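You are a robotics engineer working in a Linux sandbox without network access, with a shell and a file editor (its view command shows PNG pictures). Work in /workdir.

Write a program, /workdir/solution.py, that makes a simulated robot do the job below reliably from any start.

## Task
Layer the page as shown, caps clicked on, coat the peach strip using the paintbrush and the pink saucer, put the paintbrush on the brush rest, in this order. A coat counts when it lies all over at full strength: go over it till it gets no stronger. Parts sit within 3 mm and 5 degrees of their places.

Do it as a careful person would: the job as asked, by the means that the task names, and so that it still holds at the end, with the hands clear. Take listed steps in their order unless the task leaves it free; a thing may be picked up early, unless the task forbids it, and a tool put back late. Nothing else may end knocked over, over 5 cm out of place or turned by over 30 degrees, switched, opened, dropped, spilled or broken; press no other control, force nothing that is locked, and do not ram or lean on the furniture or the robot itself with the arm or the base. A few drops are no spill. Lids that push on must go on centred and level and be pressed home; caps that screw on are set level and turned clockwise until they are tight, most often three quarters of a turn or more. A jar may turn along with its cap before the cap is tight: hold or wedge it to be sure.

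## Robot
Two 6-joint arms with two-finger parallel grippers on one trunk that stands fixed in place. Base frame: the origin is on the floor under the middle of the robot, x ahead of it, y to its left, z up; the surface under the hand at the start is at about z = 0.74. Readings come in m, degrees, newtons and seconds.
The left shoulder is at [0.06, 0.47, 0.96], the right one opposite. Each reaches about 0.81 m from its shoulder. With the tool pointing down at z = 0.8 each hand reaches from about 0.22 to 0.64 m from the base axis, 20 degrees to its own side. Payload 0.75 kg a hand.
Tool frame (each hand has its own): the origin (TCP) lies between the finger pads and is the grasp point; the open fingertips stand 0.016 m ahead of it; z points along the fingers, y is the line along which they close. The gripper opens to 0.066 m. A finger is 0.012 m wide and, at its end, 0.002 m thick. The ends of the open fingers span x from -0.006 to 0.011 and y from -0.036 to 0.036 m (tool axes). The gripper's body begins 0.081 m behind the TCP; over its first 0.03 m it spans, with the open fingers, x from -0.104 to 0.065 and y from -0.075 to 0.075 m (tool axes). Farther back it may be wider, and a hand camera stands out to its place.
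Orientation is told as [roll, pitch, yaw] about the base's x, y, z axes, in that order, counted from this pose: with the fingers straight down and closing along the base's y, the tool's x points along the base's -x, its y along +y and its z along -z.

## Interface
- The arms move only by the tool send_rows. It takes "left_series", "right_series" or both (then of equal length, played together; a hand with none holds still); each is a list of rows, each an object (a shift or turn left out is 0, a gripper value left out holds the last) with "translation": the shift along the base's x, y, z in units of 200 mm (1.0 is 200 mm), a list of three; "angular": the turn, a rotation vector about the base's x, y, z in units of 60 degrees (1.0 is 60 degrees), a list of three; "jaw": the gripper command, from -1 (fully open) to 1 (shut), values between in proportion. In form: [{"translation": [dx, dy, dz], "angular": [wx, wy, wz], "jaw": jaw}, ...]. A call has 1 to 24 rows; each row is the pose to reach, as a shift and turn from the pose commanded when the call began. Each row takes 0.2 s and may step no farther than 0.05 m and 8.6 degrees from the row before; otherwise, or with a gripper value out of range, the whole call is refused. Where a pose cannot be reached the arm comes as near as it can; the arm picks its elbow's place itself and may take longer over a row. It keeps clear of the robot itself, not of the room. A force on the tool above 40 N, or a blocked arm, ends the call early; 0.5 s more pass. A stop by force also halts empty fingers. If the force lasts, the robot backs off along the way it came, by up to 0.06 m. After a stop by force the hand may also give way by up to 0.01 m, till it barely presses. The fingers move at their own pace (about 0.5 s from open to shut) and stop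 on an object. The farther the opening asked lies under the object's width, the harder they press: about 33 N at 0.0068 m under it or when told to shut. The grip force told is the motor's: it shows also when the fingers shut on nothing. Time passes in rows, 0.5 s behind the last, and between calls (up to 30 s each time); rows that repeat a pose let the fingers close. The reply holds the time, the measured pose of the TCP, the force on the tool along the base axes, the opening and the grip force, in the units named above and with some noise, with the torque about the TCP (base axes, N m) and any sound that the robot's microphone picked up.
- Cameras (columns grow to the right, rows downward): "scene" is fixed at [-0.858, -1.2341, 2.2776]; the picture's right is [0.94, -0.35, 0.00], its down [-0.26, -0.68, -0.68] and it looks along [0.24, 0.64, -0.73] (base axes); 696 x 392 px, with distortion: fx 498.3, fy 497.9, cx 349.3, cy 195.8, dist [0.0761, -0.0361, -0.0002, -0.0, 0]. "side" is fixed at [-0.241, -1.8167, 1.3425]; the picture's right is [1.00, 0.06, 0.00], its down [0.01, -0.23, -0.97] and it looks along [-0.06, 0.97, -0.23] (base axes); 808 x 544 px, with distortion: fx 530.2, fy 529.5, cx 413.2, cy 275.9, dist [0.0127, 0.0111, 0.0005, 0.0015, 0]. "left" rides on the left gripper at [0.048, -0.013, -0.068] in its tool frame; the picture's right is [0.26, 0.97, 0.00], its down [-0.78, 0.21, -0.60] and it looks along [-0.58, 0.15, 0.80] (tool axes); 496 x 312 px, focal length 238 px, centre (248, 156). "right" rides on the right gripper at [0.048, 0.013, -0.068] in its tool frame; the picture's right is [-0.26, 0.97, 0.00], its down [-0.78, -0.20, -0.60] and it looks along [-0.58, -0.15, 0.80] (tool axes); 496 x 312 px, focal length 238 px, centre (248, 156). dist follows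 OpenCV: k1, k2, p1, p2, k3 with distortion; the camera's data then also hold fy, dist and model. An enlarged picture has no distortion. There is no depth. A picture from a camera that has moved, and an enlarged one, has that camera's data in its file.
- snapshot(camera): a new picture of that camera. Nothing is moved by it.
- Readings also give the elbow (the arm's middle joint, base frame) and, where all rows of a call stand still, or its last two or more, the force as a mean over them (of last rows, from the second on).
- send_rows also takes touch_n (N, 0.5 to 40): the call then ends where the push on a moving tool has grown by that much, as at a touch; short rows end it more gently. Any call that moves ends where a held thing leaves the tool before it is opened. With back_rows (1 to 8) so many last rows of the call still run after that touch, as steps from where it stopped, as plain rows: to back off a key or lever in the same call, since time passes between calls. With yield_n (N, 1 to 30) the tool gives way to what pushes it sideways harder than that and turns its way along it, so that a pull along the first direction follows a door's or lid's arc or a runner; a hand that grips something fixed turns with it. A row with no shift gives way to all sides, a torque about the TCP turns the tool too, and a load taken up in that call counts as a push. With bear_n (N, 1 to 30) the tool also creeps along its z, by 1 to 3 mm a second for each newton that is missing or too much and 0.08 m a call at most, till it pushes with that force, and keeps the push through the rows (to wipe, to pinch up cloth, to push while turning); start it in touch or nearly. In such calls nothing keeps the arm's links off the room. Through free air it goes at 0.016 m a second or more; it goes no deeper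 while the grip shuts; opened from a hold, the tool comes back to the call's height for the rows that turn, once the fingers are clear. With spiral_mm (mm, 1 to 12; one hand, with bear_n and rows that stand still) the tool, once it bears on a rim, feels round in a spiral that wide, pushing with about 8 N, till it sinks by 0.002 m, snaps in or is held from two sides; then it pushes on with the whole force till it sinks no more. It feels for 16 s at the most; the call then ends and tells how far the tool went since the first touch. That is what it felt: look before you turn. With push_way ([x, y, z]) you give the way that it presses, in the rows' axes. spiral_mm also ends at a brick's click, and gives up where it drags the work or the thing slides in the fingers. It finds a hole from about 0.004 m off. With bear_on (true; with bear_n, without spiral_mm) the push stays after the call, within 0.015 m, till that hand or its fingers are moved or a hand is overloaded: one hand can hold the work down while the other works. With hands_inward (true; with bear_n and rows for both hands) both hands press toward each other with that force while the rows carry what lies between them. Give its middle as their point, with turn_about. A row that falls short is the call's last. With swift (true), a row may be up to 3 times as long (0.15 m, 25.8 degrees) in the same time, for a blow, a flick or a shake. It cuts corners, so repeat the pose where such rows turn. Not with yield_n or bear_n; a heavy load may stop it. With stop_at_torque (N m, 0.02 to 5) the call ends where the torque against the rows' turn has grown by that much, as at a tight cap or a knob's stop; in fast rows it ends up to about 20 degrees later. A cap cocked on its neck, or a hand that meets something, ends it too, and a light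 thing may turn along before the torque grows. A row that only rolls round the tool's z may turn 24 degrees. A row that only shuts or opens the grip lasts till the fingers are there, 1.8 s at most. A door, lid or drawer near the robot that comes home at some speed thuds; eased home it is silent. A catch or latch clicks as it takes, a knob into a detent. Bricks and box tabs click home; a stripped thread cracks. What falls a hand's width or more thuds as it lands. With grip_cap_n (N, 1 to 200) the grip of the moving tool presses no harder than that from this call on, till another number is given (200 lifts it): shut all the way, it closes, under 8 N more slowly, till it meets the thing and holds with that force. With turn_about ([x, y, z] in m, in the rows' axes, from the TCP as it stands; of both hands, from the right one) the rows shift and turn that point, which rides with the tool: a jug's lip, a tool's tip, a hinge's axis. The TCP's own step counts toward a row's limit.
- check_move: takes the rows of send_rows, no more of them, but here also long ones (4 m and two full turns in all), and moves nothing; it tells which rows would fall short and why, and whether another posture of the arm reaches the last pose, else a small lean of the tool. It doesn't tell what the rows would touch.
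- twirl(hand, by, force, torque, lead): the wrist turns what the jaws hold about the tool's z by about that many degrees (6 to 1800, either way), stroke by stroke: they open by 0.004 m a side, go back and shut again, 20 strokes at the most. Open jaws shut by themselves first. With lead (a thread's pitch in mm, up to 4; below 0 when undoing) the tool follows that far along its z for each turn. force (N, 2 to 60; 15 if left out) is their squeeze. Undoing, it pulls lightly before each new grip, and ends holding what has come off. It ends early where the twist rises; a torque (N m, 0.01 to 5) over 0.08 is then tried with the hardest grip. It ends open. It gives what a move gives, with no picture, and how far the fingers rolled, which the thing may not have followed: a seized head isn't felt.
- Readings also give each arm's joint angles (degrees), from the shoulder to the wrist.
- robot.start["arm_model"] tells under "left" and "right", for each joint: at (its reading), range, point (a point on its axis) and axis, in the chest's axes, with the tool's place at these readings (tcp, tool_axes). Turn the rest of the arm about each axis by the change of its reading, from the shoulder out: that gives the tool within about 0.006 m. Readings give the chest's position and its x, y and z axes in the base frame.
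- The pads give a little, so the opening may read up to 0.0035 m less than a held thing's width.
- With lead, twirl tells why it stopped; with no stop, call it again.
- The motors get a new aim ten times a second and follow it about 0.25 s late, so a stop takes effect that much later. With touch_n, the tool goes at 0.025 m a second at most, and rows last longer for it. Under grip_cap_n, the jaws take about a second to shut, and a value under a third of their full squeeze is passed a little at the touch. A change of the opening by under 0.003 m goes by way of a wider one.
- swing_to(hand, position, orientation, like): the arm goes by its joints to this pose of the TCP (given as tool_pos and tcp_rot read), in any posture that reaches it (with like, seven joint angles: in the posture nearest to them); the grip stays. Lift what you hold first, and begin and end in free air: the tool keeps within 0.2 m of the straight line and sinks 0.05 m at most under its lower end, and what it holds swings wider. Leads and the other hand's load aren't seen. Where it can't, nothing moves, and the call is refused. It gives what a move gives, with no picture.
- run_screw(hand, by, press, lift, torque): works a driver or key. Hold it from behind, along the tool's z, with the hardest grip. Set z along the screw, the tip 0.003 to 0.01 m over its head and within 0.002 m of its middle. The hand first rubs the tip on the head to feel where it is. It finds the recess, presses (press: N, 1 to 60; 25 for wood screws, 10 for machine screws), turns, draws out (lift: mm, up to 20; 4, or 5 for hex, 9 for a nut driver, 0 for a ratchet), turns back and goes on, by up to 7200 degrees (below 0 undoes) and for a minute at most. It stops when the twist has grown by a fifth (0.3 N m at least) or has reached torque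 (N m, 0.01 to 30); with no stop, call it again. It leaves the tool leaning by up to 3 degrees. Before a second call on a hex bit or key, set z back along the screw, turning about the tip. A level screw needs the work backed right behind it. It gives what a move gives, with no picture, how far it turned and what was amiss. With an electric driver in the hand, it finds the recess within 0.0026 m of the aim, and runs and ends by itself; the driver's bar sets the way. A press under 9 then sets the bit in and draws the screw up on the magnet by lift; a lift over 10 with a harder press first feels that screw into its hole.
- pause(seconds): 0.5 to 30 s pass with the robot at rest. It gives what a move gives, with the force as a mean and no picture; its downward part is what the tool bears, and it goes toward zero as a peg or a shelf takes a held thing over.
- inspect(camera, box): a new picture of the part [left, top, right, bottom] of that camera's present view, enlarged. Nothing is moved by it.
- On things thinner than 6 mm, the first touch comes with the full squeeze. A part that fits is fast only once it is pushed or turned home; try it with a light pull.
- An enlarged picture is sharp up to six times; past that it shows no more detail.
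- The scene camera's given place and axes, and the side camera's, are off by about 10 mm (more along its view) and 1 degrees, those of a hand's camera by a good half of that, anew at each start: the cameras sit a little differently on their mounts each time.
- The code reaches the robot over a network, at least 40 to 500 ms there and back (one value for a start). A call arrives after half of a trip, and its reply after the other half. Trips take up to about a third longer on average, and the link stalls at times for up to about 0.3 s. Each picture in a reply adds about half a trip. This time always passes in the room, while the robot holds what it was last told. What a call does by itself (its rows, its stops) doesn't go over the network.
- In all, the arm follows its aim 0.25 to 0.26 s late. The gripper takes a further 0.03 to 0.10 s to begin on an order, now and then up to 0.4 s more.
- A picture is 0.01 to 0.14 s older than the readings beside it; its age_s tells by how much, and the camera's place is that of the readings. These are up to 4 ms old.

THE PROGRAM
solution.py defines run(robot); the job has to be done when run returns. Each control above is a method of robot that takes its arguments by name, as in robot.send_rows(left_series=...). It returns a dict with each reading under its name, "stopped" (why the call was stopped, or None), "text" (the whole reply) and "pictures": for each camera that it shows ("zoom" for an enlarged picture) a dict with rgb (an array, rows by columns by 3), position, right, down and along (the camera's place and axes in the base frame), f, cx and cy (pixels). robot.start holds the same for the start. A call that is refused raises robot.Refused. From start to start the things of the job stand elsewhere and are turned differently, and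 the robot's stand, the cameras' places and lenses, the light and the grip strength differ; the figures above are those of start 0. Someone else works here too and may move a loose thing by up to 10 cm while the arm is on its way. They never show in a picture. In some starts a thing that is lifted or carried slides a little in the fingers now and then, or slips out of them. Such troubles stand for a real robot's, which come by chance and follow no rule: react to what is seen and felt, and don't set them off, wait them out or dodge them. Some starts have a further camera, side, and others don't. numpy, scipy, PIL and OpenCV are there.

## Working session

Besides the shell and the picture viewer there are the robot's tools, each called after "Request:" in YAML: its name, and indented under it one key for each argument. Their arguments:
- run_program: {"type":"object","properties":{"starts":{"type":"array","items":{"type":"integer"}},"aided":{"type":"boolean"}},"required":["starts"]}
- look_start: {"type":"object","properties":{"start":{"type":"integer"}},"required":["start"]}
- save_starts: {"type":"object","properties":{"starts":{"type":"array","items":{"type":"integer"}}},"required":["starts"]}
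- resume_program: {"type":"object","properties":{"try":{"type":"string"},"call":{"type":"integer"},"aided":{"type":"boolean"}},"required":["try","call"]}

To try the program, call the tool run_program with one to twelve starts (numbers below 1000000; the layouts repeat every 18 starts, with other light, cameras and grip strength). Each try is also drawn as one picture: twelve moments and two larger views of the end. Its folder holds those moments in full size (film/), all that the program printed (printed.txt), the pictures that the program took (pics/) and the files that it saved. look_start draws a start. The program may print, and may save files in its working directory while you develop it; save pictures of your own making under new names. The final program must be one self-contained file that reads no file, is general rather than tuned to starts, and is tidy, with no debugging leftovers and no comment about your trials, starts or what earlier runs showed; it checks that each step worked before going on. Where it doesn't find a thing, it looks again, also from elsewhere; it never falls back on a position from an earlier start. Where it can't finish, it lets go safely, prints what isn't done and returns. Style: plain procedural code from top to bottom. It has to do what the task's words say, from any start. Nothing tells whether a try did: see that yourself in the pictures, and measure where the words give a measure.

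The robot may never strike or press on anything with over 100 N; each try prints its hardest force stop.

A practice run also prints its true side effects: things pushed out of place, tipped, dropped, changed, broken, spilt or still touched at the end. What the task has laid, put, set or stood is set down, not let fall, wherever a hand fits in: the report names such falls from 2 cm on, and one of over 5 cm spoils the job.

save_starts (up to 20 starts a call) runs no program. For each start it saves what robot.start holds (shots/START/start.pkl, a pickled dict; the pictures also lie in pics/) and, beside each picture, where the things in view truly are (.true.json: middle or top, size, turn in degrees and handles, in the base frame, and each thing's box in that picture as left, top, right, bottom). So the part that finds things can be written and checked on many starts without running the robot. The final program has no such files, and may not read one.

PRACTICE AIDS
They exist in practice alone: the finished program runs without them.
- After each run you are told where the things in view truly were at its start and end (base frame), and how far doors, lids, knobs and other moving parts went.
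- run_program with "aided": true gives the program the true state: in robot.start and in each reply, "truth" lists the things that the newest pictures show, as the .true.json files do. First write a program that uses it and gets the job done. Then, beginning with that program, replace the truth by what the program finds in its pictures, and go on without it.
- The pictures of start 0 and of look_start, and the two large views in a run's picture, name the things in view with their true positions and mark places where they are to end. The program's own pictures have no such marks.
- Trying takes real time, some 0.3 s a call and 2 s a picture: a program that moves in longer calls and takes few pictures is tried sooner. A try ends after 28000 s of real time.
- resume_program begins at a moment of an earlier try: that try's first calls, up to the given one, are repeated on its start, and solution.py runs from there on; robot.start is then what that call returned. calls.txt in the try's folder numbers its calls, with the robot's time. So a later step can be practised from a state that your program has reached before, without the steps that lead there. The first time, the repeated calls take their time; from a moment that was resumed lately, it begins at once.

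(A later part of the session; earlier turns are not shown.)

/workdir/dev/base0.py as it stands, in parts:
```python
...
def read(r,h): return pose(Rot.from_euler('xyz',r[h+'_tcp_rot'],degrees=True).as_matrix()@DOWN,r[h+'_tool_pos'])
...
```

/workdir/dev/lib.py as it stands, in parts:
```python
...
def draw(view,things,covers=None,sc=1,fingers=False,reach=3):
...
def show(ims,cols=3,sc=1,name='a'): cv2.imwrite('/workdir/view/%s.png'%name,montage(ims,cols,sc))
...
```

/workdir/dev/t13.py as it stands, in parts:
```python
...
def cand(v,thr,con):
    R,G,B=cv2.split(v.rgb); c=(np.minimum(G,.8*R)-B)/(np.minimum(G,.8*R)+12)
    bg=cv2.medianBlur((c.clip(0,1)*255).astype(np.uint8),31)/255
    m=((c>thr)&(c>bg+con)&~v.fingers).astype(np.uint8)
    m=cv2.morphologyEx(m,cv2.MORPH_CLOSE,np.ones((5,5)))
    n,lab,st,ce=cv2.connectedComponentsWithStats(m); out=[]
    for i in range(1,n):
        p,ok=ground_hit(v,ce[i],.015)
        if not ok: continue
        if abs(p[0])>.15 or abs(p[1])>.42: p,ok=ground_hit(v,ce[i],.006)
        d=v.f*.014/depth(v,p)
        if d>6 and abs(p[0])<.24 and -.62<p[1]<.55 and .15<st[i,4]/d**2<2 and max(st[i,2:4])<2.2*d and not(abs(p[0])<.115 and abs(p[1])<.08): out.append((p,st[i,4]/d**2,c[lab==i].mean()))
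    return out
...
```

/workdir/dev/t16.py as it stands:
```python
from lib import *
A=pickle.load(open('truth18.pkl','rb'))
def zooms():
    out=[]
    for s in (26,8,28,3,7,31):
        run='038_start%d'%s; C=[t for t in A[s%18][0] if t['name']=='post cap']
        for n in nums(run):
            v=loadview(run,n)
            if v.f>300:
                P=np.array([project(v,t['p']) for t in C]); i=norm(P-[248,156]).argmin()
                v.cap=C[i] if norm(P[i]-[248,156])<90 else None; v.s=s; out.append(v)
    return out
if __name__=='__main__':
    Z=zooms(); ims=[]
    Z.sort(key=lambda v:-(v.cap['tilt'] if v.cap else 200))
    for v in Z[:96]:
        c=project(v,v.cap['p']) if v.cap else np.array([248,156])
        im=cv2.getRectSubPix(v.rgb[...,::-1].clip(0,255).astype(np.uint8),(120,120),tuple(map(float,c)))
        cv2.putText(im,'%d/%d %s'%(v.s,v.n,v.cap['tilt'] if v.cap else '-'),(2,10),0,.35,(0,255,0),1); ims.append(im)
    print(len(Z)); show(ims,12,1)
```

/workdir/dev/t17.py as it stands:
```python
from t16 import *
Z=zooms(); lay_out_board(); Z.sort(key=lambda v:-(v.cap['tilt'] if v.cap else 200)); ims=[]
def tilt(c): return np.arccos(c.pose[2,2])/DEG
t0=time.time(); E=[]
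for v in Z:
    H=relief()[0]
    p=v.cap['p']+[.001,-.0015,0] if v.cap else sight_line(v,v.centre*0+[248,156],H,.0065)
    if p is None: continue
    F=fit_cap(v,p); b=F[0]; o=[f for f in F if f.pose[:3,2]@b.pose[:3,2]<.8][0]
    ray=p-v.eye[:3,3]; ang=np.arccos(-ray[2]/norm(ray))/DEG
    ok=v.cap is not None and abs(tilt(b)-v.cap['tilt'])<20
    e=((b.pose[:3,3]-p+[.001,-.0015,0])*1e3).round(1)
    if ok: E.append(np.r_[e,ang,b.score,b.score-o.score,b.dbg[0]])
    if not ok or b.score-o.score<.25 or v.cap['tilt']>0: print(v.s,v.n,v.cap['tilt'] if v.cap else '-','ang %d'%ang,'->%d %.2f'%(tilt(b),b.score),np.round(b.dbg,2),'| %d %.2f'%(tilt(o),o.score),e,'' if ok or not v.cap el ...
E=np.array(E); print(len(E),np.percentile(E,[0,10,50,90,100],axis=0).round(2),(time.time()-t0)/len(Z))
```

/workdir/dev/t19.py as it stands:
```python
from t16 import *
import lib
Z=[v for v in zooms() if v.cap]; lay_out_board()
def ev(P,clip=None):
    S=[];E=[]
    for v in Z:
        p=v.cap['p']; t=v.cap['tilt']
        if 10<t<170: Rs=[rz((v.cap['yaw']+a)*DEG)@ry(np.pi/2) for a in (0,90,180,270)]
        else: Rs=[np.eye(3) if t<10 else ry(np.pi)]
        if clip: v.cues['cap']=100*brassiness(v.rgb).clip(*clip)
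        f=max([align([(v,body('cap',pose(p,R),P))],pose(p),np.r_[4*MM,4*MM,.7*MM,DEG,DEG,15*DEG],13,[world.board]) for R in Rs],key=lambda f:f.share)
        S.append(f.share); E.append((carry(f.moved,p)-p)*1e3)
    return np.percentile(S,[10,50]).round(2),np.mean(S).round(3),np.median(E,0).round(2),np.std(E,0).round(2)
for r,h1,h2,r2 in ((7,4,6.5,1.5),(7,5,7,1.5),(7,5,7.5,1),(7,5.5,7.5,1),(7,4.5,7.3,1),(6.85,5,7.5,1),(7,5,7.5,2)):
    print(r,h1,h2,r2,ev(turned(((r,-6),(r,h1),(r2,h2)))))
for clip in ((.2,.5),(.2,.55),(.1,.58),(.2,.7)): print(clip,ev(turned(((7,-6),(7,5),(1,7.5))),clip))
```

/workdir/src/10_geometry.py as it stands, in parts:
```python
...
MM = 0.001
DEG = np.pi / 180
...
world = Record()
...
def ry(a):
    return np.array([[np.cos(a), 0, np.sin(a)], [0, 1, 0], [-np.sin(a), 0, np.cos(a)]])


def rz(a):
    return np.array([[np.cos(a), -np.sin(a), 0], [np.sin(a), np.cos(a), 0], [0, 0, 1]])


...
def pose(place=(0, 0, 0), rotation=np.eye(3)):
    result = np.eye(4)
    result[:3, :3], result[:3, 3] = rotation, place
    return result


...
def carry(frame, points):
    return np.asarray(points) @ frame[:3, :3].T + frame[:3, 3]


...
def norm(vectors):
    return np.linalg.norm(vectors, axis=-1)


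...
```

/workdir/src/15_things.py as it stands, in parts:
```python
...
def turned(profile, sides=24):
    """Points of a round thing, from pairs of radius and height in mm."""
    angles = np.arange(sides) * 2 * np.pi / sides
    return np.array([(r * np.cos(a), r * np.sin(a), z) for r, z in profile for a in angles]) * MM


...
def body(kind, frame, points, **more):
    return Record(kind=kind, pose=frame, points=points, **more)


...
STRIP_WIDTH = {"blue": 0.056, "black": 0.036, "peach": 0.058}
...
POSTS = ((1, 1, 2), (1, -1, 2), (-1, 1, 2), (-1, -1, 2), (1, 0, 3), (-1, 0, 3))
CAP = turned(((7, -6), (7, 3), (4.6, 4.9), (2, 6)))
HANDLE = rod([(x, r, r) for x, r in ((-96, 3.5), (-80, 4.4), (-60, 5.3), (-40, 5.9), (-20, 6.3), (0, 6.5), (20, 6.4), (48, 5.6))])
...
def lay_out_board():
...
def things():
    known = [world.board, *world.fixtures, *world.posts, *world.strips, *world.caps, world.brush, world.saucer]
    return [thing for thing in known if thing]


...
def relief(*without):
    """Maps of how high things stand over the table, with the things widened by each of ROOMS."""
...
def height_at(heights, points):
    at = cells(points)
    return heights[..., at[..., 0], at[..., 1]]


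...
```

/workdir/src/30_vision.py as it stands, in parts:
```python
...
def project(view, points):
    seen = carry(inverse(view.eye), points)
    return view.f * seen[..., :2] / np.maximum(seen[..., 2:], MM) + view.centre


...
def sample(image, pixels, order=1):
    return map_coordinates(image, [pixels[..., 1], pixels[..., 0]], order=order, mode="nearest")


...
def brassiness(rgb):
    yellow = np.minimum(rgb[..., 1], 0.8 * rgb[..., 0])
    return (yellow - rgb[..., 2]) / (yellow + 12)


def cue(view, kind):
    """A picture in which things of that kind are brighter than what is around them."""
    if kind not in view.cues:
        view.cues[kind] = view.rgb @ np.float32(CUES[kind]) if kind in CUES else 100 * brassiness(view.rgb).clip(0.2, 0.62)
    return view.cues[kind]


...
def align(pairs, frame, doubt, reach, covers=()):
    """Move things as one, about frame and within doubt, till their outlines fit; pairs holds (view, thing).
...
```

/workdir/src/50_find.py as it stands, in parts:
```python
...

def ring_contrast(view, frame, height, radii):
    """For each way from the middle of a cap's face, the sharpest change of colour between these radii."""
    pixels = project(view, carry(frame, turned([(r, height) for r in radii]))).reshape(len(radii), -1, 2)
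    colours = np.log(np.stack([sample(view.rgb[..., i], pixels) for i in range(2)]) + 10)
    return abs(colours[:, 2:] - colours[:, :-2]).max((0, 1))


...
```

```bash
cd /workdir; python3 - <<'E'
s=open('src/15_things.py').read()
s=s.replace("CAP = turned(((7, -6), (7, 3), (4.6, 4.9), (2, 6)))","CAP = turned(((6.85, -6), (6.85, 4.6), (1, 7.3)))")
open('src/15_things.py','w').write(s)
s=open('src/30_vision.py').read()
s=s.replace("clip(0.2, 0.62)","clip(0.2, 0.55)")
open('src/30_vision.py','w').write(s)
s=open('src/50_find.py').read()
i=s.index('def ring_contrast')
s=s[:i]+'''def face_shades(view, frame, height, radii):
    """The brightness of a cap's face on rings of these radii."""
    pixels = project(view, carry(frame, turned([(r, height) for r in radii])))
    return np.log(sample(view.rgb[..., 1], pixels) + 10).reshape(len(radii), -1)


def fit_cap(view, place):
    """The cap near that place, be it upright, lying or upside down; None if there is none."""
    ground = height_at(relief(world.brush, world.saucer, *world.caps, *world.posts)[0], place)
    covers = [thing for thing in things() if thing.kind in ("board", "block", *STRIP_WIDTH)]
    ray = (place - view.eye[:3, 3]) / norm(place - view.eye[:3, 3])
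    attitudes = [(np.eye(3), 6, 0.5), (ry(np.pi), 6, 0.5)] + [(rz(a * DEG) @ ry(np.pi / 2), 7, 15) for a in range(0, 360, 30)]
    fits = []
    for rotation, height, turning in attitudes:
        middle = place + ray * (ground + height * MM - place[2]) / ray[2]
        cap = body("cap", pose(middle, rotation), CAP)
        fit = align([(view, cap)], pose(middle), np.r_[4 * MM, 4 * MM, 0.7 * MM, DEG, DEG, turning * DEG], 13, covers)
        cap.pose = fit.moved @ cap.pose
        facing = ray @ cap.pose[:3, 2]
        face = -6 if facing > 0 else 4.6
        rim = np.ptp(face_shades(view, cap.pose, face, (6.1, 7, 7.9)), axis=0) > 0.08
        flat = face_shades(view, cap.pose, face, (4.9, 5.5, 6.1))
        inner = face_shades(view, cap.pose, face, (1.6, 2.2, 2.8, 3.2, 3.6))
        hole = (abs(flat - np.median(flat)).max(0) < 0.07) & (abs(inner - np.median(flat)).max(0) > 0.14)
        cap.score = fit.share + 0.3 * rim.mean() + np.clip(2 * facing, -1, 1) * (hole.mean() - 0.3)
        cap.dbg = (fit.share, rim.mean(), hole.mean(), facing, fit.count)
        fits.append(cap)
    return sorted(fits, key=lambda cap: -cap.score)
'''
open('src/50_find.py','w').write(s)
E
cd dev; python3 t17.py
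```

```text
26 30 - ang 36 ->0 0.49 [ 0.12  0.25  0.   -0.8   5.  ] | 90 0.49 [ 4.9 -1.1  0.2] 
8 31 - ang 37 ->0 0.40 [ 0.08  0.04  0.   -0.8   5.  ] | 89 0.33 [ 1.4  4.4 -0.1] 
28 16 - ang 53 ->90 0.40 [ 0.    0.33  0.   -0.8   0.  ] | 0 0.39 [ 0.9 -0.1  1. ] 
28 22 - ang 84 ->89 0.88 [ 0.42  0.54  0.   -0.99 23.  ] | 89 0.49 [-27.6 -14.    3.3] 
28 29 - ang 29 ->0 0.30 [ 0.    0.    0.   -0.87  0.  ] | 90 0.30 [ 1.  -1.5  0. ] 
28 50 - ang 47 ->90 0.36 [ 0.    0.33  0.04 -0.73  0.  ] | 0 0.35 [-6.2  3.4  8. ] 
28 60 - ang 47 ->90 0.64 [ 0.24  0.33  0.   -0.54 13.  ] | 0 0.46 [3.1 5.4 0.7] 
3 17 - ang 56 ->90 0.38 [ 0.    0.25  0.   -0.5   0.  ] | 89 0.31 [0.2 5.6 4.7] 
3 22 - ang 84 ->89 0.88 [ 0.4   0.58  0.   -0.99 19.  ] | 90 0.45 [-1.9 -4.8  1. ] 
3 38 - ang 33 ->0 0.30 [ 0.    0.    0.   -0.84  0.  ] | 90 0.30 [ 1.  -1.2 -0.5] 
7 16 - ang 48 ->0 0.35 [ 0.    0.17  0.   -0.66  0.  ] | 90 0.34 [ 1.  -1.7 -0.2] 
7 21 - ang 62 ->90 0.36 [ 0.    0.21  0.   -0.8   0.  ] | 90 0.36 [-0.1 -1.4  0.6] 
7 22 - ang 63 ->0 0.64 [ 0.23  0.46  0.   -0.45 15.  ] | 90 0.52 [18.1  3.3 -7.4] 
7 23 - ang 85 ->89 0.79 [ 0.3   0.62  0.   -1.   17.  ] | 89 0.44 [-43.9 -20.    4.3] 
7 30 - ang 31 ->0 0.38 [ 0.    0.25  0.   -0.85  0.  ] | 90 0.33 [ 0.9 -1.5 -0.2] 
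7 35 - ang 38 ->0 0.42 [ 0.06  0.21  0.   -0.78  1.  ] | 90 0.41 [ 0.7 -1.7 -0. ] 
31 18 - ang 84 ->90 0.87 [ 0.4   0.54  0.   -0.99 21.  ] | 90 0.56 [-17.7  -7.6   2.2] 
31 21 - ang 30 ->90 0.35 [ 0.    0.21  0.   -0.48  0.  ] | 0 0.31 [ 0.9 -1.1  0.7] 
31 29 - ang 11 ->0 0.30 [ 0.    0.29  0.08 -0.98  0.  ] | 90 0.22 [ 1.1 -1.5  0.5] 
31 30 - ang 33 ->0 0.39 [ 0.    0.29  0.   -0.84  0.  ] | 90 0.38 [ 1.  -1.3 -0.3] 
31 35 - ang 32 ->90 0.60 [ 0.24  0.21  0.   -0.54 18.  ] | 0 0.43 [ 0.5 -1.3  0.8] 
26 16 180 ang 64 ->179 1.68 [ 0.93  1.    0.83  0.43 38.  ] | 90 0.99 [ 2.  -0.9 -0.2] 
26 20 180 ang 62 ->179 1.84 [ 0.88  1.    1.    0.47 52.  ] | 90 0.88 [ 2.8 -0.4 -0.3] 
26 25 180 ang 33 ->179 1.87 [ 0.9   0.92  1.    0.83 61.  ] | 89 0.98 [0.4 0.5 0. ] 
26 31 180 ang 20 ->179 1.75 [ 0.89  0.67  0.96  0.93 50.  ] | 90 0.77 [-0.2 -0.8  0. ] 
26 43 180 ang 45 ->179 1.71 [ 0.84  0.58  1.    0.71 57.  ] | 89 1.22 [ 0.5 -0.5  0.8] 
26 46 180 ang 47 ->179 1.80 [ 0.93  0.58  1.    0.68 62.  ] | 90 1.19 [1.1 1.  0.1] 
26 49 180 ang 42 ->179 1.81 [ 0.86  0.83  1.    0.74 59.  ] | 89 1.24 [0.8 1.1 0.4] 
8 16 180 ang 65 ->179 1.52 [ 0.95  1.    0.62  0.41 39.  ] | 0 1.13 [ 2.7 -0.8 -0.3] 
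8 20 180 ang 62 ->179 1.81 [ 0.9   1.    0.96  0.46 53.  ] | 90 0.91 [ 3.2 -0.8 -0.5] 
8 23 180 ang 42 ->179 1.43 [ 0.92  0.62  0.62  0.74 34.  ] | 89 1.23 [1.2 0.1 0.4] 
8 26 180 ang 32 ->179 1.72 [ 0.82  0.67  1.    0.84 56.  ] | 89 0.95 [0.5 0.4 0. ] 
8 43 180 ang 46 ->179 1.61 [ 0.75  0.54  1.    0.7  51.  ] | 90 1.11 [ 0.5 -0.3  0.5] 
8 46 180 ang 46 ->179 1.84 [ 0.96  0.62  1.    0.69 64.  ] | 90 1.19 [1.1 0.9 0.2] 
8 49 180 ang 42 ->179 1.74 [ 0.87  0.58  1.    0.73 60.  ] | 89 1.23 [0.4 0.8 0.5] 
28 43 180 ang 17 ->1 0.94 [ 0.59  1.    0.25 -0.94 37.  ] | 178 0.89 [-0.3  1.7  1.5] WRONG
28 46 180 ang 6 ->0 1.06 [ 0.68  0.96  0.21 -0.99 39.  ] | 179 0.95 [0.2 2.3 1.1] WRONG
7 17 90 ang 66 ->89 1.23 [ 0.75  0.58  0.   -0.86 24.  ] | 89 0.80 [-1.3 -0.1 -0.2] 
7 27 90 ang 30 ->89 1.21 [ 0.72  0.62  0.   -0.51 34.  ] | 0 1.07 [-1.7 -0.3 -0.5] 
7 32 90 ang 36 ->89 1.16 [ 0.66  0.67  0.   -0.5  31.  ] | 89 0.78 [-2.4 -0.4 -0. ] 
7 47 90 ang 44 ->89 0.98 [ 0.63  0.58  0.12 -0.68 31.  ] | 0 0.84 [-1.1  0.7 -0.7] 
3 25 88 ang 40 ->90 1.12 [ 0.69  0.46  0.   -0.59 37.  ] | 0 0.76 [ 0.1  1.5 -0.5] 
3 34 88 ang 9 ->0 0.85 [ 0.27  0.92  0.   -0.99 14.  ] | 88 0.80 [-1.3 -0.1 -1. ] WRONG
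3 40 88 ang 29 ->90 0.98 [ 0.45  0.79  0.   -0.49 25.  ] | 0 0.89 [ 0.5  0.5 -0.2] 
3 46 88 ang 22 ->0 0.87 [ 0.37  0.79  0.04 -0.92 23.  ] | 90 0.86 [-0.   0.2 -1. ] WRONG
3 49 88 ang 3 ->0 0.91 [ 0.33  0.96  0.   -1.   18.  ] | 89 0.88 [-0.4  0.5 -0.9] WRONG
3 53 88 ang 44 ->90 1.03 [ 0.6   0.46  0.   -0.65 28.  ] | 0 0.79 [ 0.   0.8 -0.7] 
26 34 0 ang 33 ->1 1.22 [ 0.82  0.88  0.17 -0.84 61.  ] | 89 1.00 [-0.1 -0.3 -1.1] 
26 36 0 ang 36 ->0 1.42 [ 0.9   0.71  0.   -0.8  47.  ] | 89 1.34 [ 0.5 -0.9 -0.4] 
26 58 0 ang 42 ->0 1.41 [ 0.85  0.88  0.   -0.74 57.  ] | 90 1.18 [ 0.8 -0.7 -1.5] 
8 15 0 ang 51 ->0 1.31 [ 0.8   0.83  0.04 -0.61 51.  ] | 90 1.09 [ 2.  -0.3 -1.7] 
8 19 0 ang 43 ->0 1.27 [ 0.75  1.    0.08 -0.72 51.  ] | 90 1.10 [ 1.2  0.2 -1.3] 
8 34 0 ang 35 ->1 1.25 [ 0.84  0.92  0.17 -0.83 64.  ] | 89 1.11 [-0.2 -0.1 -1.3] 
8 36 0 ang 37 ->0 1.50 [ 0.96  0.79  0.   -0.8  50.  ] | 89 1.32 [ 0.3 -0.9 -0.5] 
28 26 0 ang 37 ->0 1.46 [ 0.9   0.88  0.   -0.8  55.  ] | 89 1.24 [ 0.6 -0.8 -0.9] 
3 19 0 ang 65 ->0 1.12 [ 0.68  0.75  0.04 -0.41 36.  ] | 89 0.95 [ 2.8 -2.7 -0.8] 
3 27 0 ang 32 ->0 1.39 [ 0.91  0.58  0.   -0.84 31.  ] | 89 1.14 [ 0.6 -0.5 -0.2] 
7 18 0 ang 70 ->0 1.02 [ 0.61  0.71  0.   -0.33 33.  ] | 89 0.93 [ 1.8 -2.1 -0.8] 
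7 26 0 ang 42 ->0 1.42 [ 0.85  0.92  0.   -0.74 66.  ] | 90 1.22 [ 0.4 -1.5 -1.6] 
7 41 0 ang 26 ->1 1.29 [ 0.9   0.83  0.17 -0.91 65.  ] | 178 1.05 [-0.1 -0.1 -0.7] 
7 57 0 ang 42 ->0 1.20 [ 0.75  0.79  0.08 -0.74 50.  ] | 90 1.15 [-0.4 -1.3 -1.3] 
31 26 0 ang 25 ->0 0.95 [ 0.41  0.79  0.   -0.91 21.  ] | 90 0.79 [ 0.   0.3 -0.1] 
31 43 0 ang 42 ->0 1.26 [ 0.78  0.75  0.04 -0.74 52.  ] | 90 1.15 [ 0.7  0.  -1.7] 
88 [[-2.4  -2.7  -2.    2.    0.95  0.05  0.41]
 [-1.   -1.33 -1.53 11.08  1.19  0.16  0.68]
 [ 0.3  -0.3  -0.4  32.28  1.39  0.42  0.87]
 [ 1.86  0.7   0.26 57.74  1.72  0.62  0.93]
 [ 3.2   1.5   1.1  70.37  1.87  0.98  1.  ]] 0.26595942806779294
```

```bash
cd /workdir/dev; cat > t18.py <<'E'
from t16 import *
Z=zooms(); lay_out_board(); ims=[]
sel=[(3,49),(3,46),(3,34),(28,43),(28,46),(26,36),(7,47),(31,43)]
for v in Z:
    if (v.s,v.n) in sel:
        p=v.cap['p']; F=fit_cap(v,p); cap=[f for f in F if abs(np.arccos(f.pose[2,2])/DEG-v.cap['tilt'])<20][0]
        im=draw(v,[cap],[],3); c=project(v,cap.pose[:3,3])*3
        ims.append(cv2.getRectSubPix(im,(330,330),tuple(map(float,c))))
        b=(v.rgb[...,1]-v.rgb[...,2])/(v.rgb[...,1]+12); b=cv2.resize(cv2.applyColorMap((b.clip(0,1)*255).astype(np.uint8),cv2.COLORMAP_JET),None,fx=3,fy=3)
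        ims.append(cv2.getRectSubPix(b,(330,330),tuple(map(float,c))))
show(ims,4,.8)
E
python3 t18.py
```

```text
(no output)
```

View /workdir/view/a.png

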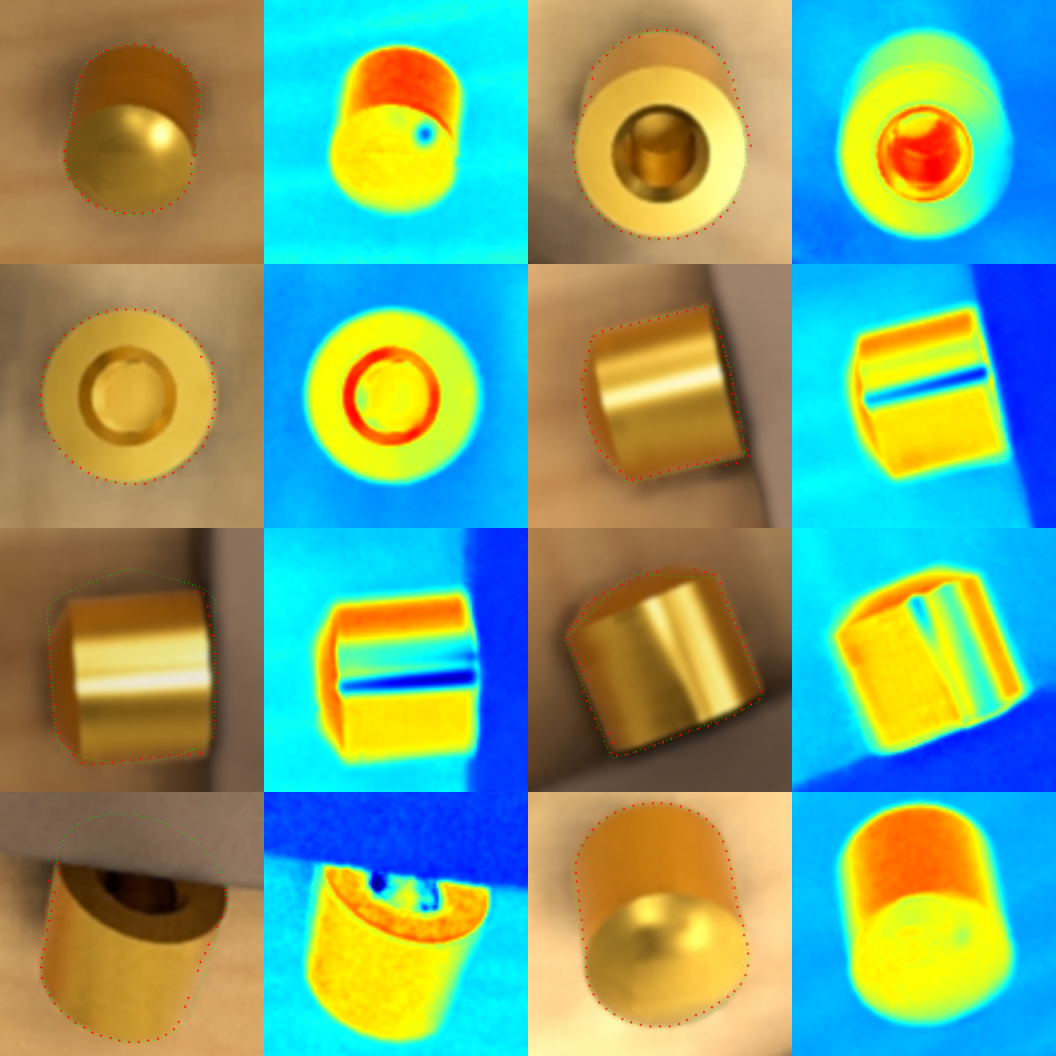

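```bash
cd /workdir; python3 - <<'E'
s=open('src/30_vision.py').read()
s=s.replace('''    yellow = np.minimum(rgb[..., 1], 0.8 * rgb[..., 0])
    return (yellow - rgb[..., 2]) / (yellow + 12)
''','''    return (rgb[..., 1] - rgb[..., 2]) / (rgb[..., 1] + 12)
''')
open('src/30_vision.py','w').write(s)
s=open('dev/t19.py').read()
i=s.index('for r,h1')
s=s[:i]+'''for clip in ((.1,.45),(.2,.5),(.2,.55)):
  for r,h1,h2,r2 in ((7,4.6,7.3,1),(7,5,7.5,1),(6.85,4.6,7.3,1),(6.85,5,7.5,1),(6.85,5,7.0,2),(6.85,5,8,1)):
    print(clip,r,h1,h2,r2,*ev(turned(((r,-6),(r,h1),(r2,h2))),clip))
'''
s=s.replace("return np.percentile(S,[10,50]).round(2)","return np.round([s for s,v in zip(S,Z) if 10<v.cap['tilt']<170],1),np.percentile(S,[10,50]).round(2)").replace("Rs=[rz((v.cap['yaw']+a)*DEG)@ry(np.pi/2) for a in (0,90,180,270)]","Rs=[rz(a*DEG)@ry(np.pi/2) for a in range(0,360,30)]")
open('dev/t19.py','w').write(s)
E
cd dev; python3 t19.py; sed -i 's/c=(np.minimum(G,.8\*R)-B)\/(np.minimum(G,.8\*R)+12)/c=(G-B)\/(G+12)/' t13.py; python3 t13.py | grep -v '^ ' | head -4
```

```text
(0.1, 0.45) 7 4.6 7.3 1 [1.  0.8 0.8 0.7 0.7 0.8 0.8 0.8 0.8 0.8] [0.74 0.88] 0.859 [ 0.12 -0.22 -0.23] [0.69 0.71 0.56]
(0.1, 0.45) 7 5 7.5 1 [1.  0.9 0.8 0.7 0.7 0.8 0.8 1.  0.8 0.8] [0.59 0.86] 0.825 [ 0.12 -0.2  -0.35] [0.74 0.68 0.52]
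(0.1, 0.45) 6.85 4.6 7.3 1 [1.  0.7 0.8 0.7 0.7 0.9 0.8 0.9 0.8 0.7] [0.74 0.91] 0.876 [ 0.01 -0.2   0.13] [0.61 0.66 0.68]
(0.1, 0.45) 6.85 5 7.5 1 [1.  0.7 0.8 0.8 0.7 0.9 0.8 0.9 0.8 0.7] [0.75 0.9 ] 0.869 [ 0.05 -0.2  -0.1 ] [0.72 0.65 0.66]
(0.1, 0.45) 6.85 5 7.0 2 [1.  0.8 0.8 0.8 0.7 0.9 0.8 0.9 0.8 0.7] [0.76 0.9 ] 0.871 [ 0.04 -0.21 -0.1 ] [0.73 0.65 0.68]
(0.1, 0.45) 6.85 5 8 1 [1.  0.7 0.8 0.7 0.7 0.9 0.8 0.9 0.8 0.7] [0.74 0.9 ] 0.867 [ 0.05 -0.21 -0.1 ] [0.74 0.66 0.67]
(0.2, 0.5) 7 4.6 7.3 1 [0.8 0.8 0.7 0.6 0.7 0.7 0.8 0.7 0.8 0.7] [0.68 0.83] 0.816 [ 0.11 -0.23 -0.27] [0.71 0.7  0.53]
(0.2, 0.5) 7 5 7.5 1 [0.7 0.7 0.8 0.6 0.7 0.7 0.8 0.7 0.8 0.7] [0.56 0.8 ] 0.773 [ 0.15 -0.2  -0.36] [0.81 0.72 0.51]
(0.2, 0.5) 6.85 4.6 7.3 1 [1.  0.8 0.8 0.7 0.6 0.7 0.8 0.9 0.8 0.7] [0.75 0.9 ] 0.874 [ 0.07 -0.22 -0.14] [0.67 0.67 0.55]
(0.2, 0.5) 6.85 5 7.5 1 [1.  0.8 0.8 0.7 0.6 0.8 0.8 0.9 0.8 0.7] [0.71 0.88] 0.859 [ 0.08 -0.21 -0.3 ] [0.79 0.7  0.55]
(0.2, 0.5) 6.85 5 7.0 2 [1.  0.8 0.9 0.7 0.7 0.8 0.8 0.9 0.8 0.7] [0.71 0.88] 0.859 [ 0.06 -0.21 -0.3 ] [0.78 0.68 0.56]
(0.2, 0.5) 6.85 5 8 1 [1.  0.8 0.8 0.7 0.6 0.8 0.8 0.9 0.8 0.7] [0.7  0.88] 0.858 [ 0.06 -0.21 -0.29] [0.79 0.7  0.55]
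(0.2, 0.55) 7 4.6 7.3 1 [0.7 0.6 0.7 0.6 0.7 0.6 0.8 0.7 0.7 0.6] [0.62 0.8 ] 0.777 [ 0.12 -0.21 -0.3 ] [0.83 0.69 0.46]
(0.2, 0.55) 7 5 7.5 1 [0.7 0.6 0.7 0.6 0.7 0.6 0.8 0.6 0.7 0.6] [0.49 0.75] 0.729 [ 0.08 -0.19 -0.28] [0.88 0.73 0.4 ]
(0.2, 0.55) 6.85 4.6 7.3 1 [0.8 0.7 0.6 0.6 0.7 0.7 0.8 0.8 0.7 0.7] [0.73 0.88] 0.858 [ 0.1  -0.26 -0.22] [0.72 0.69 0.54]
(0.2, 0.55) 6.85 5 7.5 1 [0.8 0.7 0.7 0.6 0.7 0.7 0.8 0.7 0.7 0.7] [0.67 0.86] 0.834 [ 0.07 -0.19 -0.34] [0.82 0.7  0.55]
(0.2, 0.55) 6.85 5 7.0 2 [0.8 0.7 0.7 0.7 0.7 0.7 0.8 0.7 0.7 0.7] [0.67 0.86] 0.836 [ 0.07 -0.19 -0.34] [0.82 0.71 0.56]
(0.2, 0.55) 6.85 5 8 1 [0.8 0.7 0.7 0.7 0.7 0.7 0.8 0.7 0.7 0.7] [0.68 0.86] 0.836 [ 0.07 -0.19 -0.35] [0.82 0.71 0.55]
0.38 0.08 [ 1  3  9 10 19 19 23 11  3  2  1  5  2] 147
0.42 0.1 [ 1  3 10 13 16 19 23 10  2  3  1  5  2] 21
0.46 0.12 [ 1  4 10 13 14 21 24  8  2  2  2  5  2] 9
0.5 0.12 [ 1  4 10 17 14 22 23  5  1  2  2  5  2] 9
```

```bash
cd /workdir; python3 - <<'E'
s=open('src/15_things.py').read()
s=s.replace("CAP = turned(((6.85, -6), (6.85, 4.6), (1, 7.3)))","CAP = turned(((6.9, -6), (6.9, 4.8), (1, 7.4)))")
open('src/15_things.py','w').write(s)
s=open('src/30_vision.py').read()
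s=s.replace("clip(0.2, 0.55)","clip(0.1, 0.47)")
open('src/30_vision.py','w').write(s)
s=open('src/50_find.py').read()
i=s.index('        face = -6'); j=s.index('        cap.score')
s=s[:i]+'''        face = -6 if facing > 0 else 4.8
        rim = np.ptp(face_shades(view, cap.pose, face, (6.1, 7, 7.9)), axis=0) > 0.08
        flat = face_shades(view, cap.pose, face, (4.7, 5.4, 6.1))
        inner = face_shades(view, cap.pose, face, (2.4, 3, 3.3, 3.6))
        hole = abs(inner - flat[0]).max(0) > 0.08 + 4 * np.ptp(flat, axis=0)
'''+s[j:]
s=s.replace("+ 0.3 * rim.mean() +","+ 0.15 * rim.mean() +")
open('src/50_find.py','w').write(s)
E
cd dev; python3 t17.py
```

```text
26 30 - ang 36 ->90 0.48 [ 0.16  0.08  0.   -0.59  7.  ] | 0 0.44 [5.5 0.5 1.2] 
8 31 - ang 37 ->0 0.37 [ 0.07  0.    0.   -0.8   4.  ] | 89 0.32 [-0.1  4.6 -0.1] 
28 16 - ang 53 ->0 0.22 [ 0.    0.29  0.12 -0.6   0.  ] | 90 0.21 [ 1.  -1.5  0. ] 
28 22 - ang 84 ->89 0.59 [ 0.3   0.5   0.08 -0.96 17.  ] | 90 0.48 [-27.6 -14.9   3.3] 
28 29 - ang 29 ->0 0.30 [ 0.    0.    0.   -0.87  0.  ] | 90 0.30 [ 1.  -1.5  0. ] 
28 50 - ang 47 ->90 0.36 [ 0.    0.38  0.   -0.61  0.  ] | 0 0.33 [-6.2  3.4  8. ] 
28 60 - ang 47 ->89 0.59 [ 0.25  0.29  0.   -0.55 14.  ] | 90 0.43 [2.9 8.  0.9] 
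3 17 - ang 56 ->90 0.34 [ 0.    0.25  0.   -0.5   0.  ] | 90 0.30 [0.2 5.6 4.7] 
3 22 - ang 84 ->90 0.61 [ 0.31  0.54  0.08 -0.99 15.  ] | 89 0.39 [-4.1 -5.7  1.1] 
3 38 - ang 33 ->0 0.30 [ 0.    0.    0.   -0.84  0.  ] | 90 0.30 [ 1.  -1.2 -0.5] 
7 16 - ang 48 ->0 0.33 [ 0.    0.17  0.   -0.66  0.  ] | 90 0.32 [ 1.  -1.7 -0.2] 
7 21 - ang 62 ->0 0.39 [ 0.08  0.21  0.   -0.47  5.  ] | 90 0.30 [ 1.4 -2.4 -0.4] 
7 22 - ang 63 ->0 0.54 [ 0.23  0.46  0.04 -0.45 15.  ] | 90 0.33 [17.8  3.2 -7.4] 
7 23 - ang 85 ->90 0.57 [ 0.35  0.58  0.17 -1.   20.  ] | 90 0.46 [-43.3 -19.5   4.2] 
7 30 - ang 31 ->90 0.41 [ 0.07  0.25  0.   -0.53  6.  ] | 0 0.33 [-3.4 -6.2  0.8] /workdir/dev/t17.py:3: RuntimeWarning: invalid value encountered in arccos
  def tilt(c): return np.arccos(c.pose[2,2])/DEG
Traceback (most recent call last):
  File "/workdir/dev/t17.py", line 14, in <module>
    if not ok or b.score-o.score<.25 or v.cap['tilt']>0: print(v.s,v.n,v.cap['tilt'] if v.cap else '-','ang %d'%ang,'->%d %.2f'%(tilt(b),b.score),np.round(b.dbg,2),'| %d %.2f'%(tilt(o),o.score),e,'' if ok or not v.cap else 'WRONG')
                                                                                                                                                                    ~~~~~~~~~~~^~~~~~~~~~~~~~~~~~
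ValueError: cannot convert float NaN to integer
```

```bash
cd /workdir/dev; sed -i 's/np.arccos(c.pose\[2,2\])/np.arccos(np.clip(c.pose[2,2],-1,1))/' t17.py; python3 t17.py | tail -n +16
```

```text
7 35 - ang 38 ->90 0.32 [ 0.08  0.04  0.04 -0.45  1.  ] | 0 0.29 [ 1.4 -0.2  0.9] 
31 18 - ang 84 ->90 0.61 [ 0.4   0.5   0.17 -0.99 21.  ] | 90 0.47 [-17.8  -7.6   2.2] 
31 21 - ang 30 ->90 0.40 [ 0.07  0.21  0.   -0.51  5.  ] | 89 0.27 [-4.  -9.8  0.9] 
31 29 - ang 11 ->0 0.34 [ 0.    0.29  0.   -0.98  0.  ] | 90 0.17 [ 1.1 -1.5  0.5] 
31 30 - ang 33 ->90 0.33 [ 0.    0.21  0.   -0.55  0.  ] | 0 0.18 [ 1.  -2.   0.7] 
31 35 - ang 32 ->90 0.44 [ 0.1   0.21  0.   -0.54  7.  ] | 0 0.41 [ 0.9 -4.1  0.7] 
26 16 180 ang 64 ->179 1.64 [ 1.    1.    0.88  0.43 41.  ] | 90 1.14 [ 1.6 -0.7 -0. ] 
26 20 180 ang 62 ->179 1.73 [ 0.97  1.    0.96  0.47 56.  ] | 90 0.97 [ 2.5 -0.3 -0.2] 
26 25 180 ang 33 ->179 1.81 [ 0.97  0.92  1.    0.83 67.  ] | 89 0.67 [0.3 0.6 0.2] 
26 31 180 ang 20 ->179 1.65 [ 0.89  0.67  0.96  0.93 50.  ] | 90 0.57 [-0.2 -0.8  0.2] 
26 43 180 ang 45 ->179 1.72 [ 0.93  0.58  1.    0.71 64.  ] | 89 1.00 [ 0.4 -0.5  1. ] 
26 46 180 ang 47 ->179 1.75 [ 1.    0.62  0.96  0.68 67.  ] | 90 0.98 [1.1 1.  0.3] 
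26 49 180 ang 42 ->179 1.64 [ 0.94  0.83  0.88  0.74 65.  ] | 89 1.02 [0.7 1.1 0.6] 
8 16 180 ang 65 ->179 1.57 [ 0.98  1.    0.83  0.41 39.  ] | 90 1.11 [ 2.  -0.5 -0. ] 
8 20 180 ang 62 ->179 1.67 [ 0.95  1.    0.92  0.47 55.  ] | 90 0.97 [ 2.5 -0.7 -0. ] 
8 23 180 ang 42 ->179 1.48 [ 0.89  0.62  0.79  0.74 34.  ] | 89 0.85 [ 1.2 -0.1  0.4] 
8 26 180 ang 32 ->179 1.75 [ 0.94  0.75  1.    0.84 65.  ] | 89 0.60 [0.3 0.4 0.5] 
8 43 180 ang 46 ->179 1.74 [ 1.    0.54  0.96  0.7  69.  ] | 89 0.96 [ 0.3 -0.4  0.9] 
8 46 180 ang 46 ->179 1.76 [ 1.    0.67  0.96  0.69 68.  ] | 89 0.95 [0.8 0.8 0.6] 
8 49 180 ang 42 ->179 1.69 [ 0.99  0.58  0.92  0.73 69.  ] | 89 0.99 [0.3 1.  0.9] 
28 43 180 ang 17 ->179 1.63 [ 0.78  1.    1.    0.95 49.  ] | 89 0.49 [-0.6  1.5  0.7] 
28 46 180 ang 6 ->179 1.76 [ 0.91  0.96  1.    0.99 52.  ] | 89 0.51 [-0.   2.3  0.9] 
7 17 90 ang 66 ->90 1.00 [ 0.84  0.58  0.38  0.86 26.  ] | 89 0.82 [-0.1 -0.1 -0.2] 
7 27 90 ang 30 ->90 1.43 [ 0.89  0.62  0.75  0.51 39.  ] | 0 0.97 [-0.4 -0.3 -0.4] 
7 32 90 ang 36 ->90 1.20 [ 0.8   0.67  0.62  0.47 35.  ] | 90 0.67 [-1.1 -0.6  0.1] 
7 47 90 ang 44 ->90 0.96 [ 0.72  0.54  0.46  0.68 33.  ] | 0 0.69 [-0.7  0.4  0. ] 
3 25 88 ang 40 ->89 1.10 [ 0.96  0.46  0.38  0.59 49.  ] | 90 0.88 [ 0.1  0.2 -0.5] 
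3 34 88 ang 9 ->89 0.86 [ 0.8   0.54  0.21  0.11 47.  ] | 89 0.74 [-1.  -0.3 -0. ] 
3 40 88 ang 29 ->90 0.91 [ 0.81  0.58  0.33  0.08 44.  ] | 0 0.84 [-0.3  0.9  0.1] 
3 46 88 ang 22 ->89 0.86 [ 0.76  0.62  0.29 -0.02 48.  ] | 0 0.77 [-0.5  0.5 -0.5] 
3 49 88 ang 3 ->89 0.85 [ 0.74  0.71  0.04  0.   46.  ] | 0 0.78 [-0.3  1.   0.9] 
3 53 88 ang 44 ->90 0.89 [ 0.78  0.46  0.25 -0.64 38.  ] | 90 0.82 [-0.3  1.1 -0.4] 
26 15 0 ang 50 ->0 0.90 [ 0.62  0.75  0.12 -0.63 40.  ] | 89 0.78 [ 1.5 -0.5 -1.6] 
26 19 0 ang 43 ->0 1.11 [ 0.66  1.    0.   -0.72 45.  ] | 90 0.96 [ 1.1  0.4 -1.6] 
26 34 0 ang 33 ->89 0.94 [ 0.51  0.88  0.   -0.56 39.  ] | 1 0.92 [-0.5 -2.7  0.8] WRONG
26 36 0 ang 36 ->0 1.32 [ 1.    0.71  0.08 -0.8  52.  ] | 89 1.18 [ 0.3 -0.8 -0.1] 
26 39 0 ang 10 ->0 1.08 [ 0.88  0.75  0.21 -0.98 50.  ] | 179 0.92 [ 0.4 -0.4 -0.3] 
26 52 0 ang 21 ->0 1.18 [ 0.94  1.    0.21 -0.93 58.  ] | 178 1.02 [ 0.3  0.  -0.3] 
26 58 0 ang 42 ->0 1.06 [ 0.67  0.88  0.04 -0.74 45.  ] | 89 0.90 [ 1.  -0.8 -1.8] 
8 15 0 ang 51 ->0 0.91 [ 0.57  0.83  0.08 -0.61 37.  ] | 89 0.77 [ 2.  -0.2 -1.6] 
8 19 0 ang 43 ->0 1.08 [ 0.63  1.    0.   -0.72 43.  ] | 90 0.96 [ 1.3  0.2 -1.5] 
8 34 0 ang 35 ->89 0.94 [ 0.51  0.88  0.   -0.58 40.  ] | 1 0.89 [-0.6 -2.6  0.6] WRONG
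8 36 0 ang 37 ->0 1.36 [ 0.98  0.79  0.04 -0.8  52.  ] | 89 1.15 [-0.1 -0.8 -0. ] 
8 39 0 ang 11 ->0 1.04 [ 0.86  0.88  0.25 -0.98 50.  ] | 179 0.94 [ 0.2 -0.3 -0.2] 
8 52 0 ang 21 ->0 1.14 [ 0.9   1.    0.21 -0.94 56.  ] | 178 0.99 [ 0.5  0.1 -0.4] 
8 55 0 ang 47 ->0 1.12 [ 0.88  1.    0.21 -0.68 58.  ] | 90 0.92 [ 1.9  1.6 -2.2] 
8 58 0 ang 43 ->0 1.11 [ 0.69  0.83  0.   -0.73 46.  ] | 89 0.94 [ 1.2 -0.8 -2. ] 
28 18 0 ang 68 ->0 1.07 [ 0.73  0.83  0.   -0.36 38.  ] | 89 0.88 [ 2.7 -2.6 -0.9] 
28 26 0 ang 37 ->0 1.20 [ 0.81  0.88  0.04 -0.8  50.  ] | 89 0.95 [ 0.6 -0.8 -1.1] 
28 30 0 ang 11 ->0 1.01 [ 0.89  0.79  0.29 -0.98 54.  ] | 178 1.00 [-0.1 -0.3 -0.4] 
28 35 0 ang 9 ->0 1.07 [ 0.84  0.92  0.21 -0.99 51.  ] | 179 0.85 [-0.1 -1.2 -0.4] 
28 38 0 ang 28 ->178 1.10 [ 0.9   0.54  0.42  0.89 36.  ] | 1 0.90 [ 0.  -1.1 -0.3] WRONG
3 16 0 ang 46 ->0 0.98 [ 0.62  0.96  0.08 -0.69 41.  ] | 90 0.81 [ 0.6 -2.  -2. ] 
3 19 0 ang 65 ->0 0.94 [ 0.62  0.71  0.04 -0.4  33.  ] | 89 0.79 [ 2.9 -3.  -1. ] 
3 27 0 ang 32 ->0 1.07 [ 0.85  0.58  0.17 -0.84 29.  ] | 89 0.88 [ 0.5 -0.5 -0.2] 
3 32 0 ang 32 ->2 1.05 [ 0.82  0.67  0.17 -0.87 62.  ] | 89 0.93 [-0.8 -0.1 -1.2] 
3 37 0 ang 14 ->178 1.07 [ 0.89  0.96  0.33  0.98 57.  ] | 1 1.00 [-0.1 -0.2 -0.6] WRONG
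3 56 0 ang 21 ->0 1.05 [ 0.87  0.88  0.25 -0.93 54.  ] | 178 1.01 [-0.3 -0.2 -0.7] 
3 59 0 ang 3 ->179 1.09 [ 0.88  0.96  0.38  1.   49.  ] | 0 0.93 [-0.6  0.  -0.2] WRONG
3 63 0 ang 44 ->0 1.26 [ 1.    0.83  0.17 -0.72 67.  ] | 90 1.10 [-0.1 -1.2 -1.3] 
7 18 0 ang 70 ->0 0.89 [ 0.59  0.67  0.   -0.33 32.  ] | 89 0.81 [ 1.8 -2.2 -0.9] 
7 26 0 ang 42 ->0 0.96 [ 0.65  0.92  0.12 -0.74 51.  ] | 90 0.86 [ 0.4 -1.4 -1.6] 
7 31 0 ang 2 ->0 0.97 [ 0.71  0.79  0.17 -1.   40.  ] | 178 0.74 [ 0.1 -0.1  0.1] 
7 38 0 ang 7 ->1 1.09 [ 0.94  0.96  0.29 -0.99 48.  ] | 179 1.04 [0.1 0.1 0. ] 
7 41 0 ang 26 ->178 1.15 [ 0.9   0.83  0.42  0.91 66.  ] | 1 0.94 [-0.  -0.6 -1. ] WRONG
7 53 0 ang 7 ->0 1.07 [ 0.81  0.88  0.17 -0.99 46.  ] | 179 0.96 [ 0.2 -0.2  1.2] 
7 57 0 ang 42 ->0 1.04 [ 0.66  0.79  0.04 -0.73 45.  ] | 90 1.04 [-0.9 -0.2  0.3] 
31 22 0 ang 2 ->1 1.08 [ 0.84  0.67  0.17 -1.   49.  ] | 178 0.83 [-0.  -0.3 -0.1] 
31 25 0 ang 19 ->2 1.12 [ 0.85  0.92  0.17 -0.95 52.  ] | 177 0.90 [-0.4  0.3 -0.6] 
31 26 0 ang 25 ->0 0.77 [ 0.39  0.79  0.04 -0.91 20.  ] | 90 0.63 [-0.1  0.3 -0.1] 
31 36 0 ang 17 ->2 1.16 [ 0.94  0.83  0.21 -0.96 62.  ] | 177 0.97 [ 0.1  0.7 -0.7] 
31 40 0 ang 19 ->1 1.06 [ 0.92  0.88  0.29 -0.95 57.  ] | 178 1.05 [ 0.3  0.5 -0.9] 
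31 49 0 ang 4 ->1 1.13 [ 0.93  1.    0.25 -0.99 53.  ] | 178 1.03 [-0.3  0.1  0.3] 
31 53 0 ang 42 ->0 1.12 [ 0.81  0.67  0.08 -0.74 54.  ] | 90 0.89 [ 1.2 -1.3 -1.8] 
87 [[-1.4  -3.   -2.4   2.    0.77  0.    0.39]
 [-0.84 -1.3  -1.6   9.59  0.93  0.08  0.66]
 [ 0.2  -0.2  -0.3  30.53  1.18  0.26  0.89]
 [ 1.84  0.94  0.64 57.75  1.68  0.74  0.98]
 [ 2.9   2.3   1.2  70.37  1.81  1.24  1.  ]] 0.27829771920254354
```

```bash
cd /workdir/dev; python3 - <<'E'
s=open('t19.py').read()
i=s.index('for clip in')
s=s[:i]+'''ZZ=Z
for nm,f in (('up board',lambda v:v.cap['tilt']<10 and v.cap['p'][2]>.01),('up table',lambda v:v.cap['tilt']<10 and v.cap['p'][2]<.01),('lying',lambda v:10<v.cap['tilt']<170)):
 Z=[v for v in ZZ if f(v)]
 for clip in ((.1,.47),(.1,.35)):
  for r,h0,h1,h2,r2 in ((6.9,-6,4.8,7.4,1),(6.9,-6,4.,7.4,1),(6.75,-6,4.3,7.4,1),(6.75,-6,4.8,7.4,1),(6.6,-6,4.5,7.4,1)):
    print(nm,clip,r,h1,h2,r2,*ev(turned(((r,h0),(r,h1),(r2,h2))),clip)[1:4])
'''
open('t19b.py','w').write(s)
E
python3 t19b.py
```

```text
up board (0.1, 0.47) 6.9 4.8 7.4 1 [0.71 0.85] 0.836 [ 0.3  -0.33 -0.37]
up board (0.1, 0.47) 6.9 4.0 7.4 1 [0.73 0.86] 0.838 [ 0.   -0.16  0.09]
up board (0.1, 0.47) 6.75 4.3 7.4 1 [0.71 0.89] 0.861 [-0.1  -0.13  0.24]
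up board (0.1, 0.47) 6.75 4.8 7.4 1 [0.74 0.88] 0.867 [ 0.16 -0.27 -0.26]
up board (0.1, 0.47) 6.6 4.5 7.4 1 [0.53 0.83] 0.767 [-0.31 -0.14  0.52]
up board (0.1, 0.35) 6.9 4.8 7.4 1 [0.81 0.91] 0.889 [ 0.23 -0.26 -0.18]
up board (0.1, 0.35) 6.9 4.0 7.4 1 [0.7  0.84] 0.827 [-0.18 -0.11  0.68]
up board (0.1, 0.35) 6.75 4.3 7.4 1 [0.63 0.81] 0.779 [-0.24 -0.12  0.85]
up board (0.1, 0.35) 6.75 4.8 7.4 1 [0.72 0.87] 0.84 [-0.06 -0.13  0.23]
up board (0.1, 0.35) 6.6 4.5 7.4 1 [0.21 0.64] 0.561 [-0.35 -0.13  0.59]
up table (0.1, 0.47) 6.9 4.8 7.4 1 [0.83 0.91] 0.901 [-0.1  -0.22 -0.24]
up table (0.1, 0.47) 6.9 4.0 7.4 1 [0.77 0.89] 0.87 [-0.19 -0.24  0.36]
up table (0.1, 0.47) 6.75 4.3 7.4 1 [0.59 0.84] 0.784 [-0.15 -0.19  0.76]
up table (0.1, 0.47) 6.75 4.8 7.4 1 [0.73 0.89] 0.877 [-0.18 -0.2   0.41]
up table (0.1, 0.47) 6.6 4.5 7.4 1 [0.07 0.56] 0.514 [-0.26 -0.3   0.46]
up table (0.1, 0.35) 6.9 4.8 7.4 1 [0.   0.46] 0.458 [-0.03 -0.05  0.13]
up table (0.1, 0.35) 6.9 4.0 7.4 1 [0.   0.38] 0.414 [-0.05  0.    0.32]
up table (0.1, 0.35) 6.75 4.3 7.4 1 [0.   0.31] 0.33 [0.   0.   0.17]
up table (0.1, 0.35) 6.75 4.8 7.4 1 [0.   0.33] 0.382 [-0.04  0.    0.26]
up table (0.1, 0.35) 6.6 4.5 7.4 1 [0.   0.15] 0.202 [0.   0.   0.13]
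lying (0.1, 0.47) 6.9 4.8 7.4 1 [0.73 0.81] 0.82 [-0.49  0.1  -0.11]
lying (0.1, 0.47) 6.9 4.0 7.4 1 [0.69 0.79] 0.806 [-0.08 -0.21  0.01]
lying (0.1, 0.47) 6.75 4.3 7.4 1 [0.71 0.78] 0.803 [-0.32  0.05  0.18]
lying (0.1, 0.47) 6.75 4.8 7.4 1 [0.67 0.79] 0.796 [-0.28  0.2   0.18]
lying (0.1, 0.47) 6.6 4.5 7.4 1 [0.6  0.76] 0.739 [-0.41  0.06  0.16]
lying (0.1, 0.35) 6.9 4.8 7.4 1 [0.02 0.25] 0.215 [-1.24  0.3  -0.01]
lying (0.1, 0.35) 6.9 4.0 7.4 1 [0.02 0.19] 0.202 [-0.9   0.35 -0.01]
lying (0.1, 0.35) 6.75 4.3 7.4 1 [0.04 0.22] 0.215 [-1.01  0.53 -0.01]
lying (0.1, 0.35) 6.75 4.8 7.4 1 [0.04 0.25] 0.22 [-0.88  0.65 -0.01]
lying (0.1, 0.35) 6.6 4.5 7.4 1 [0.02 0.19] 0.205 [-0.77  1.24 -0.  ]
```

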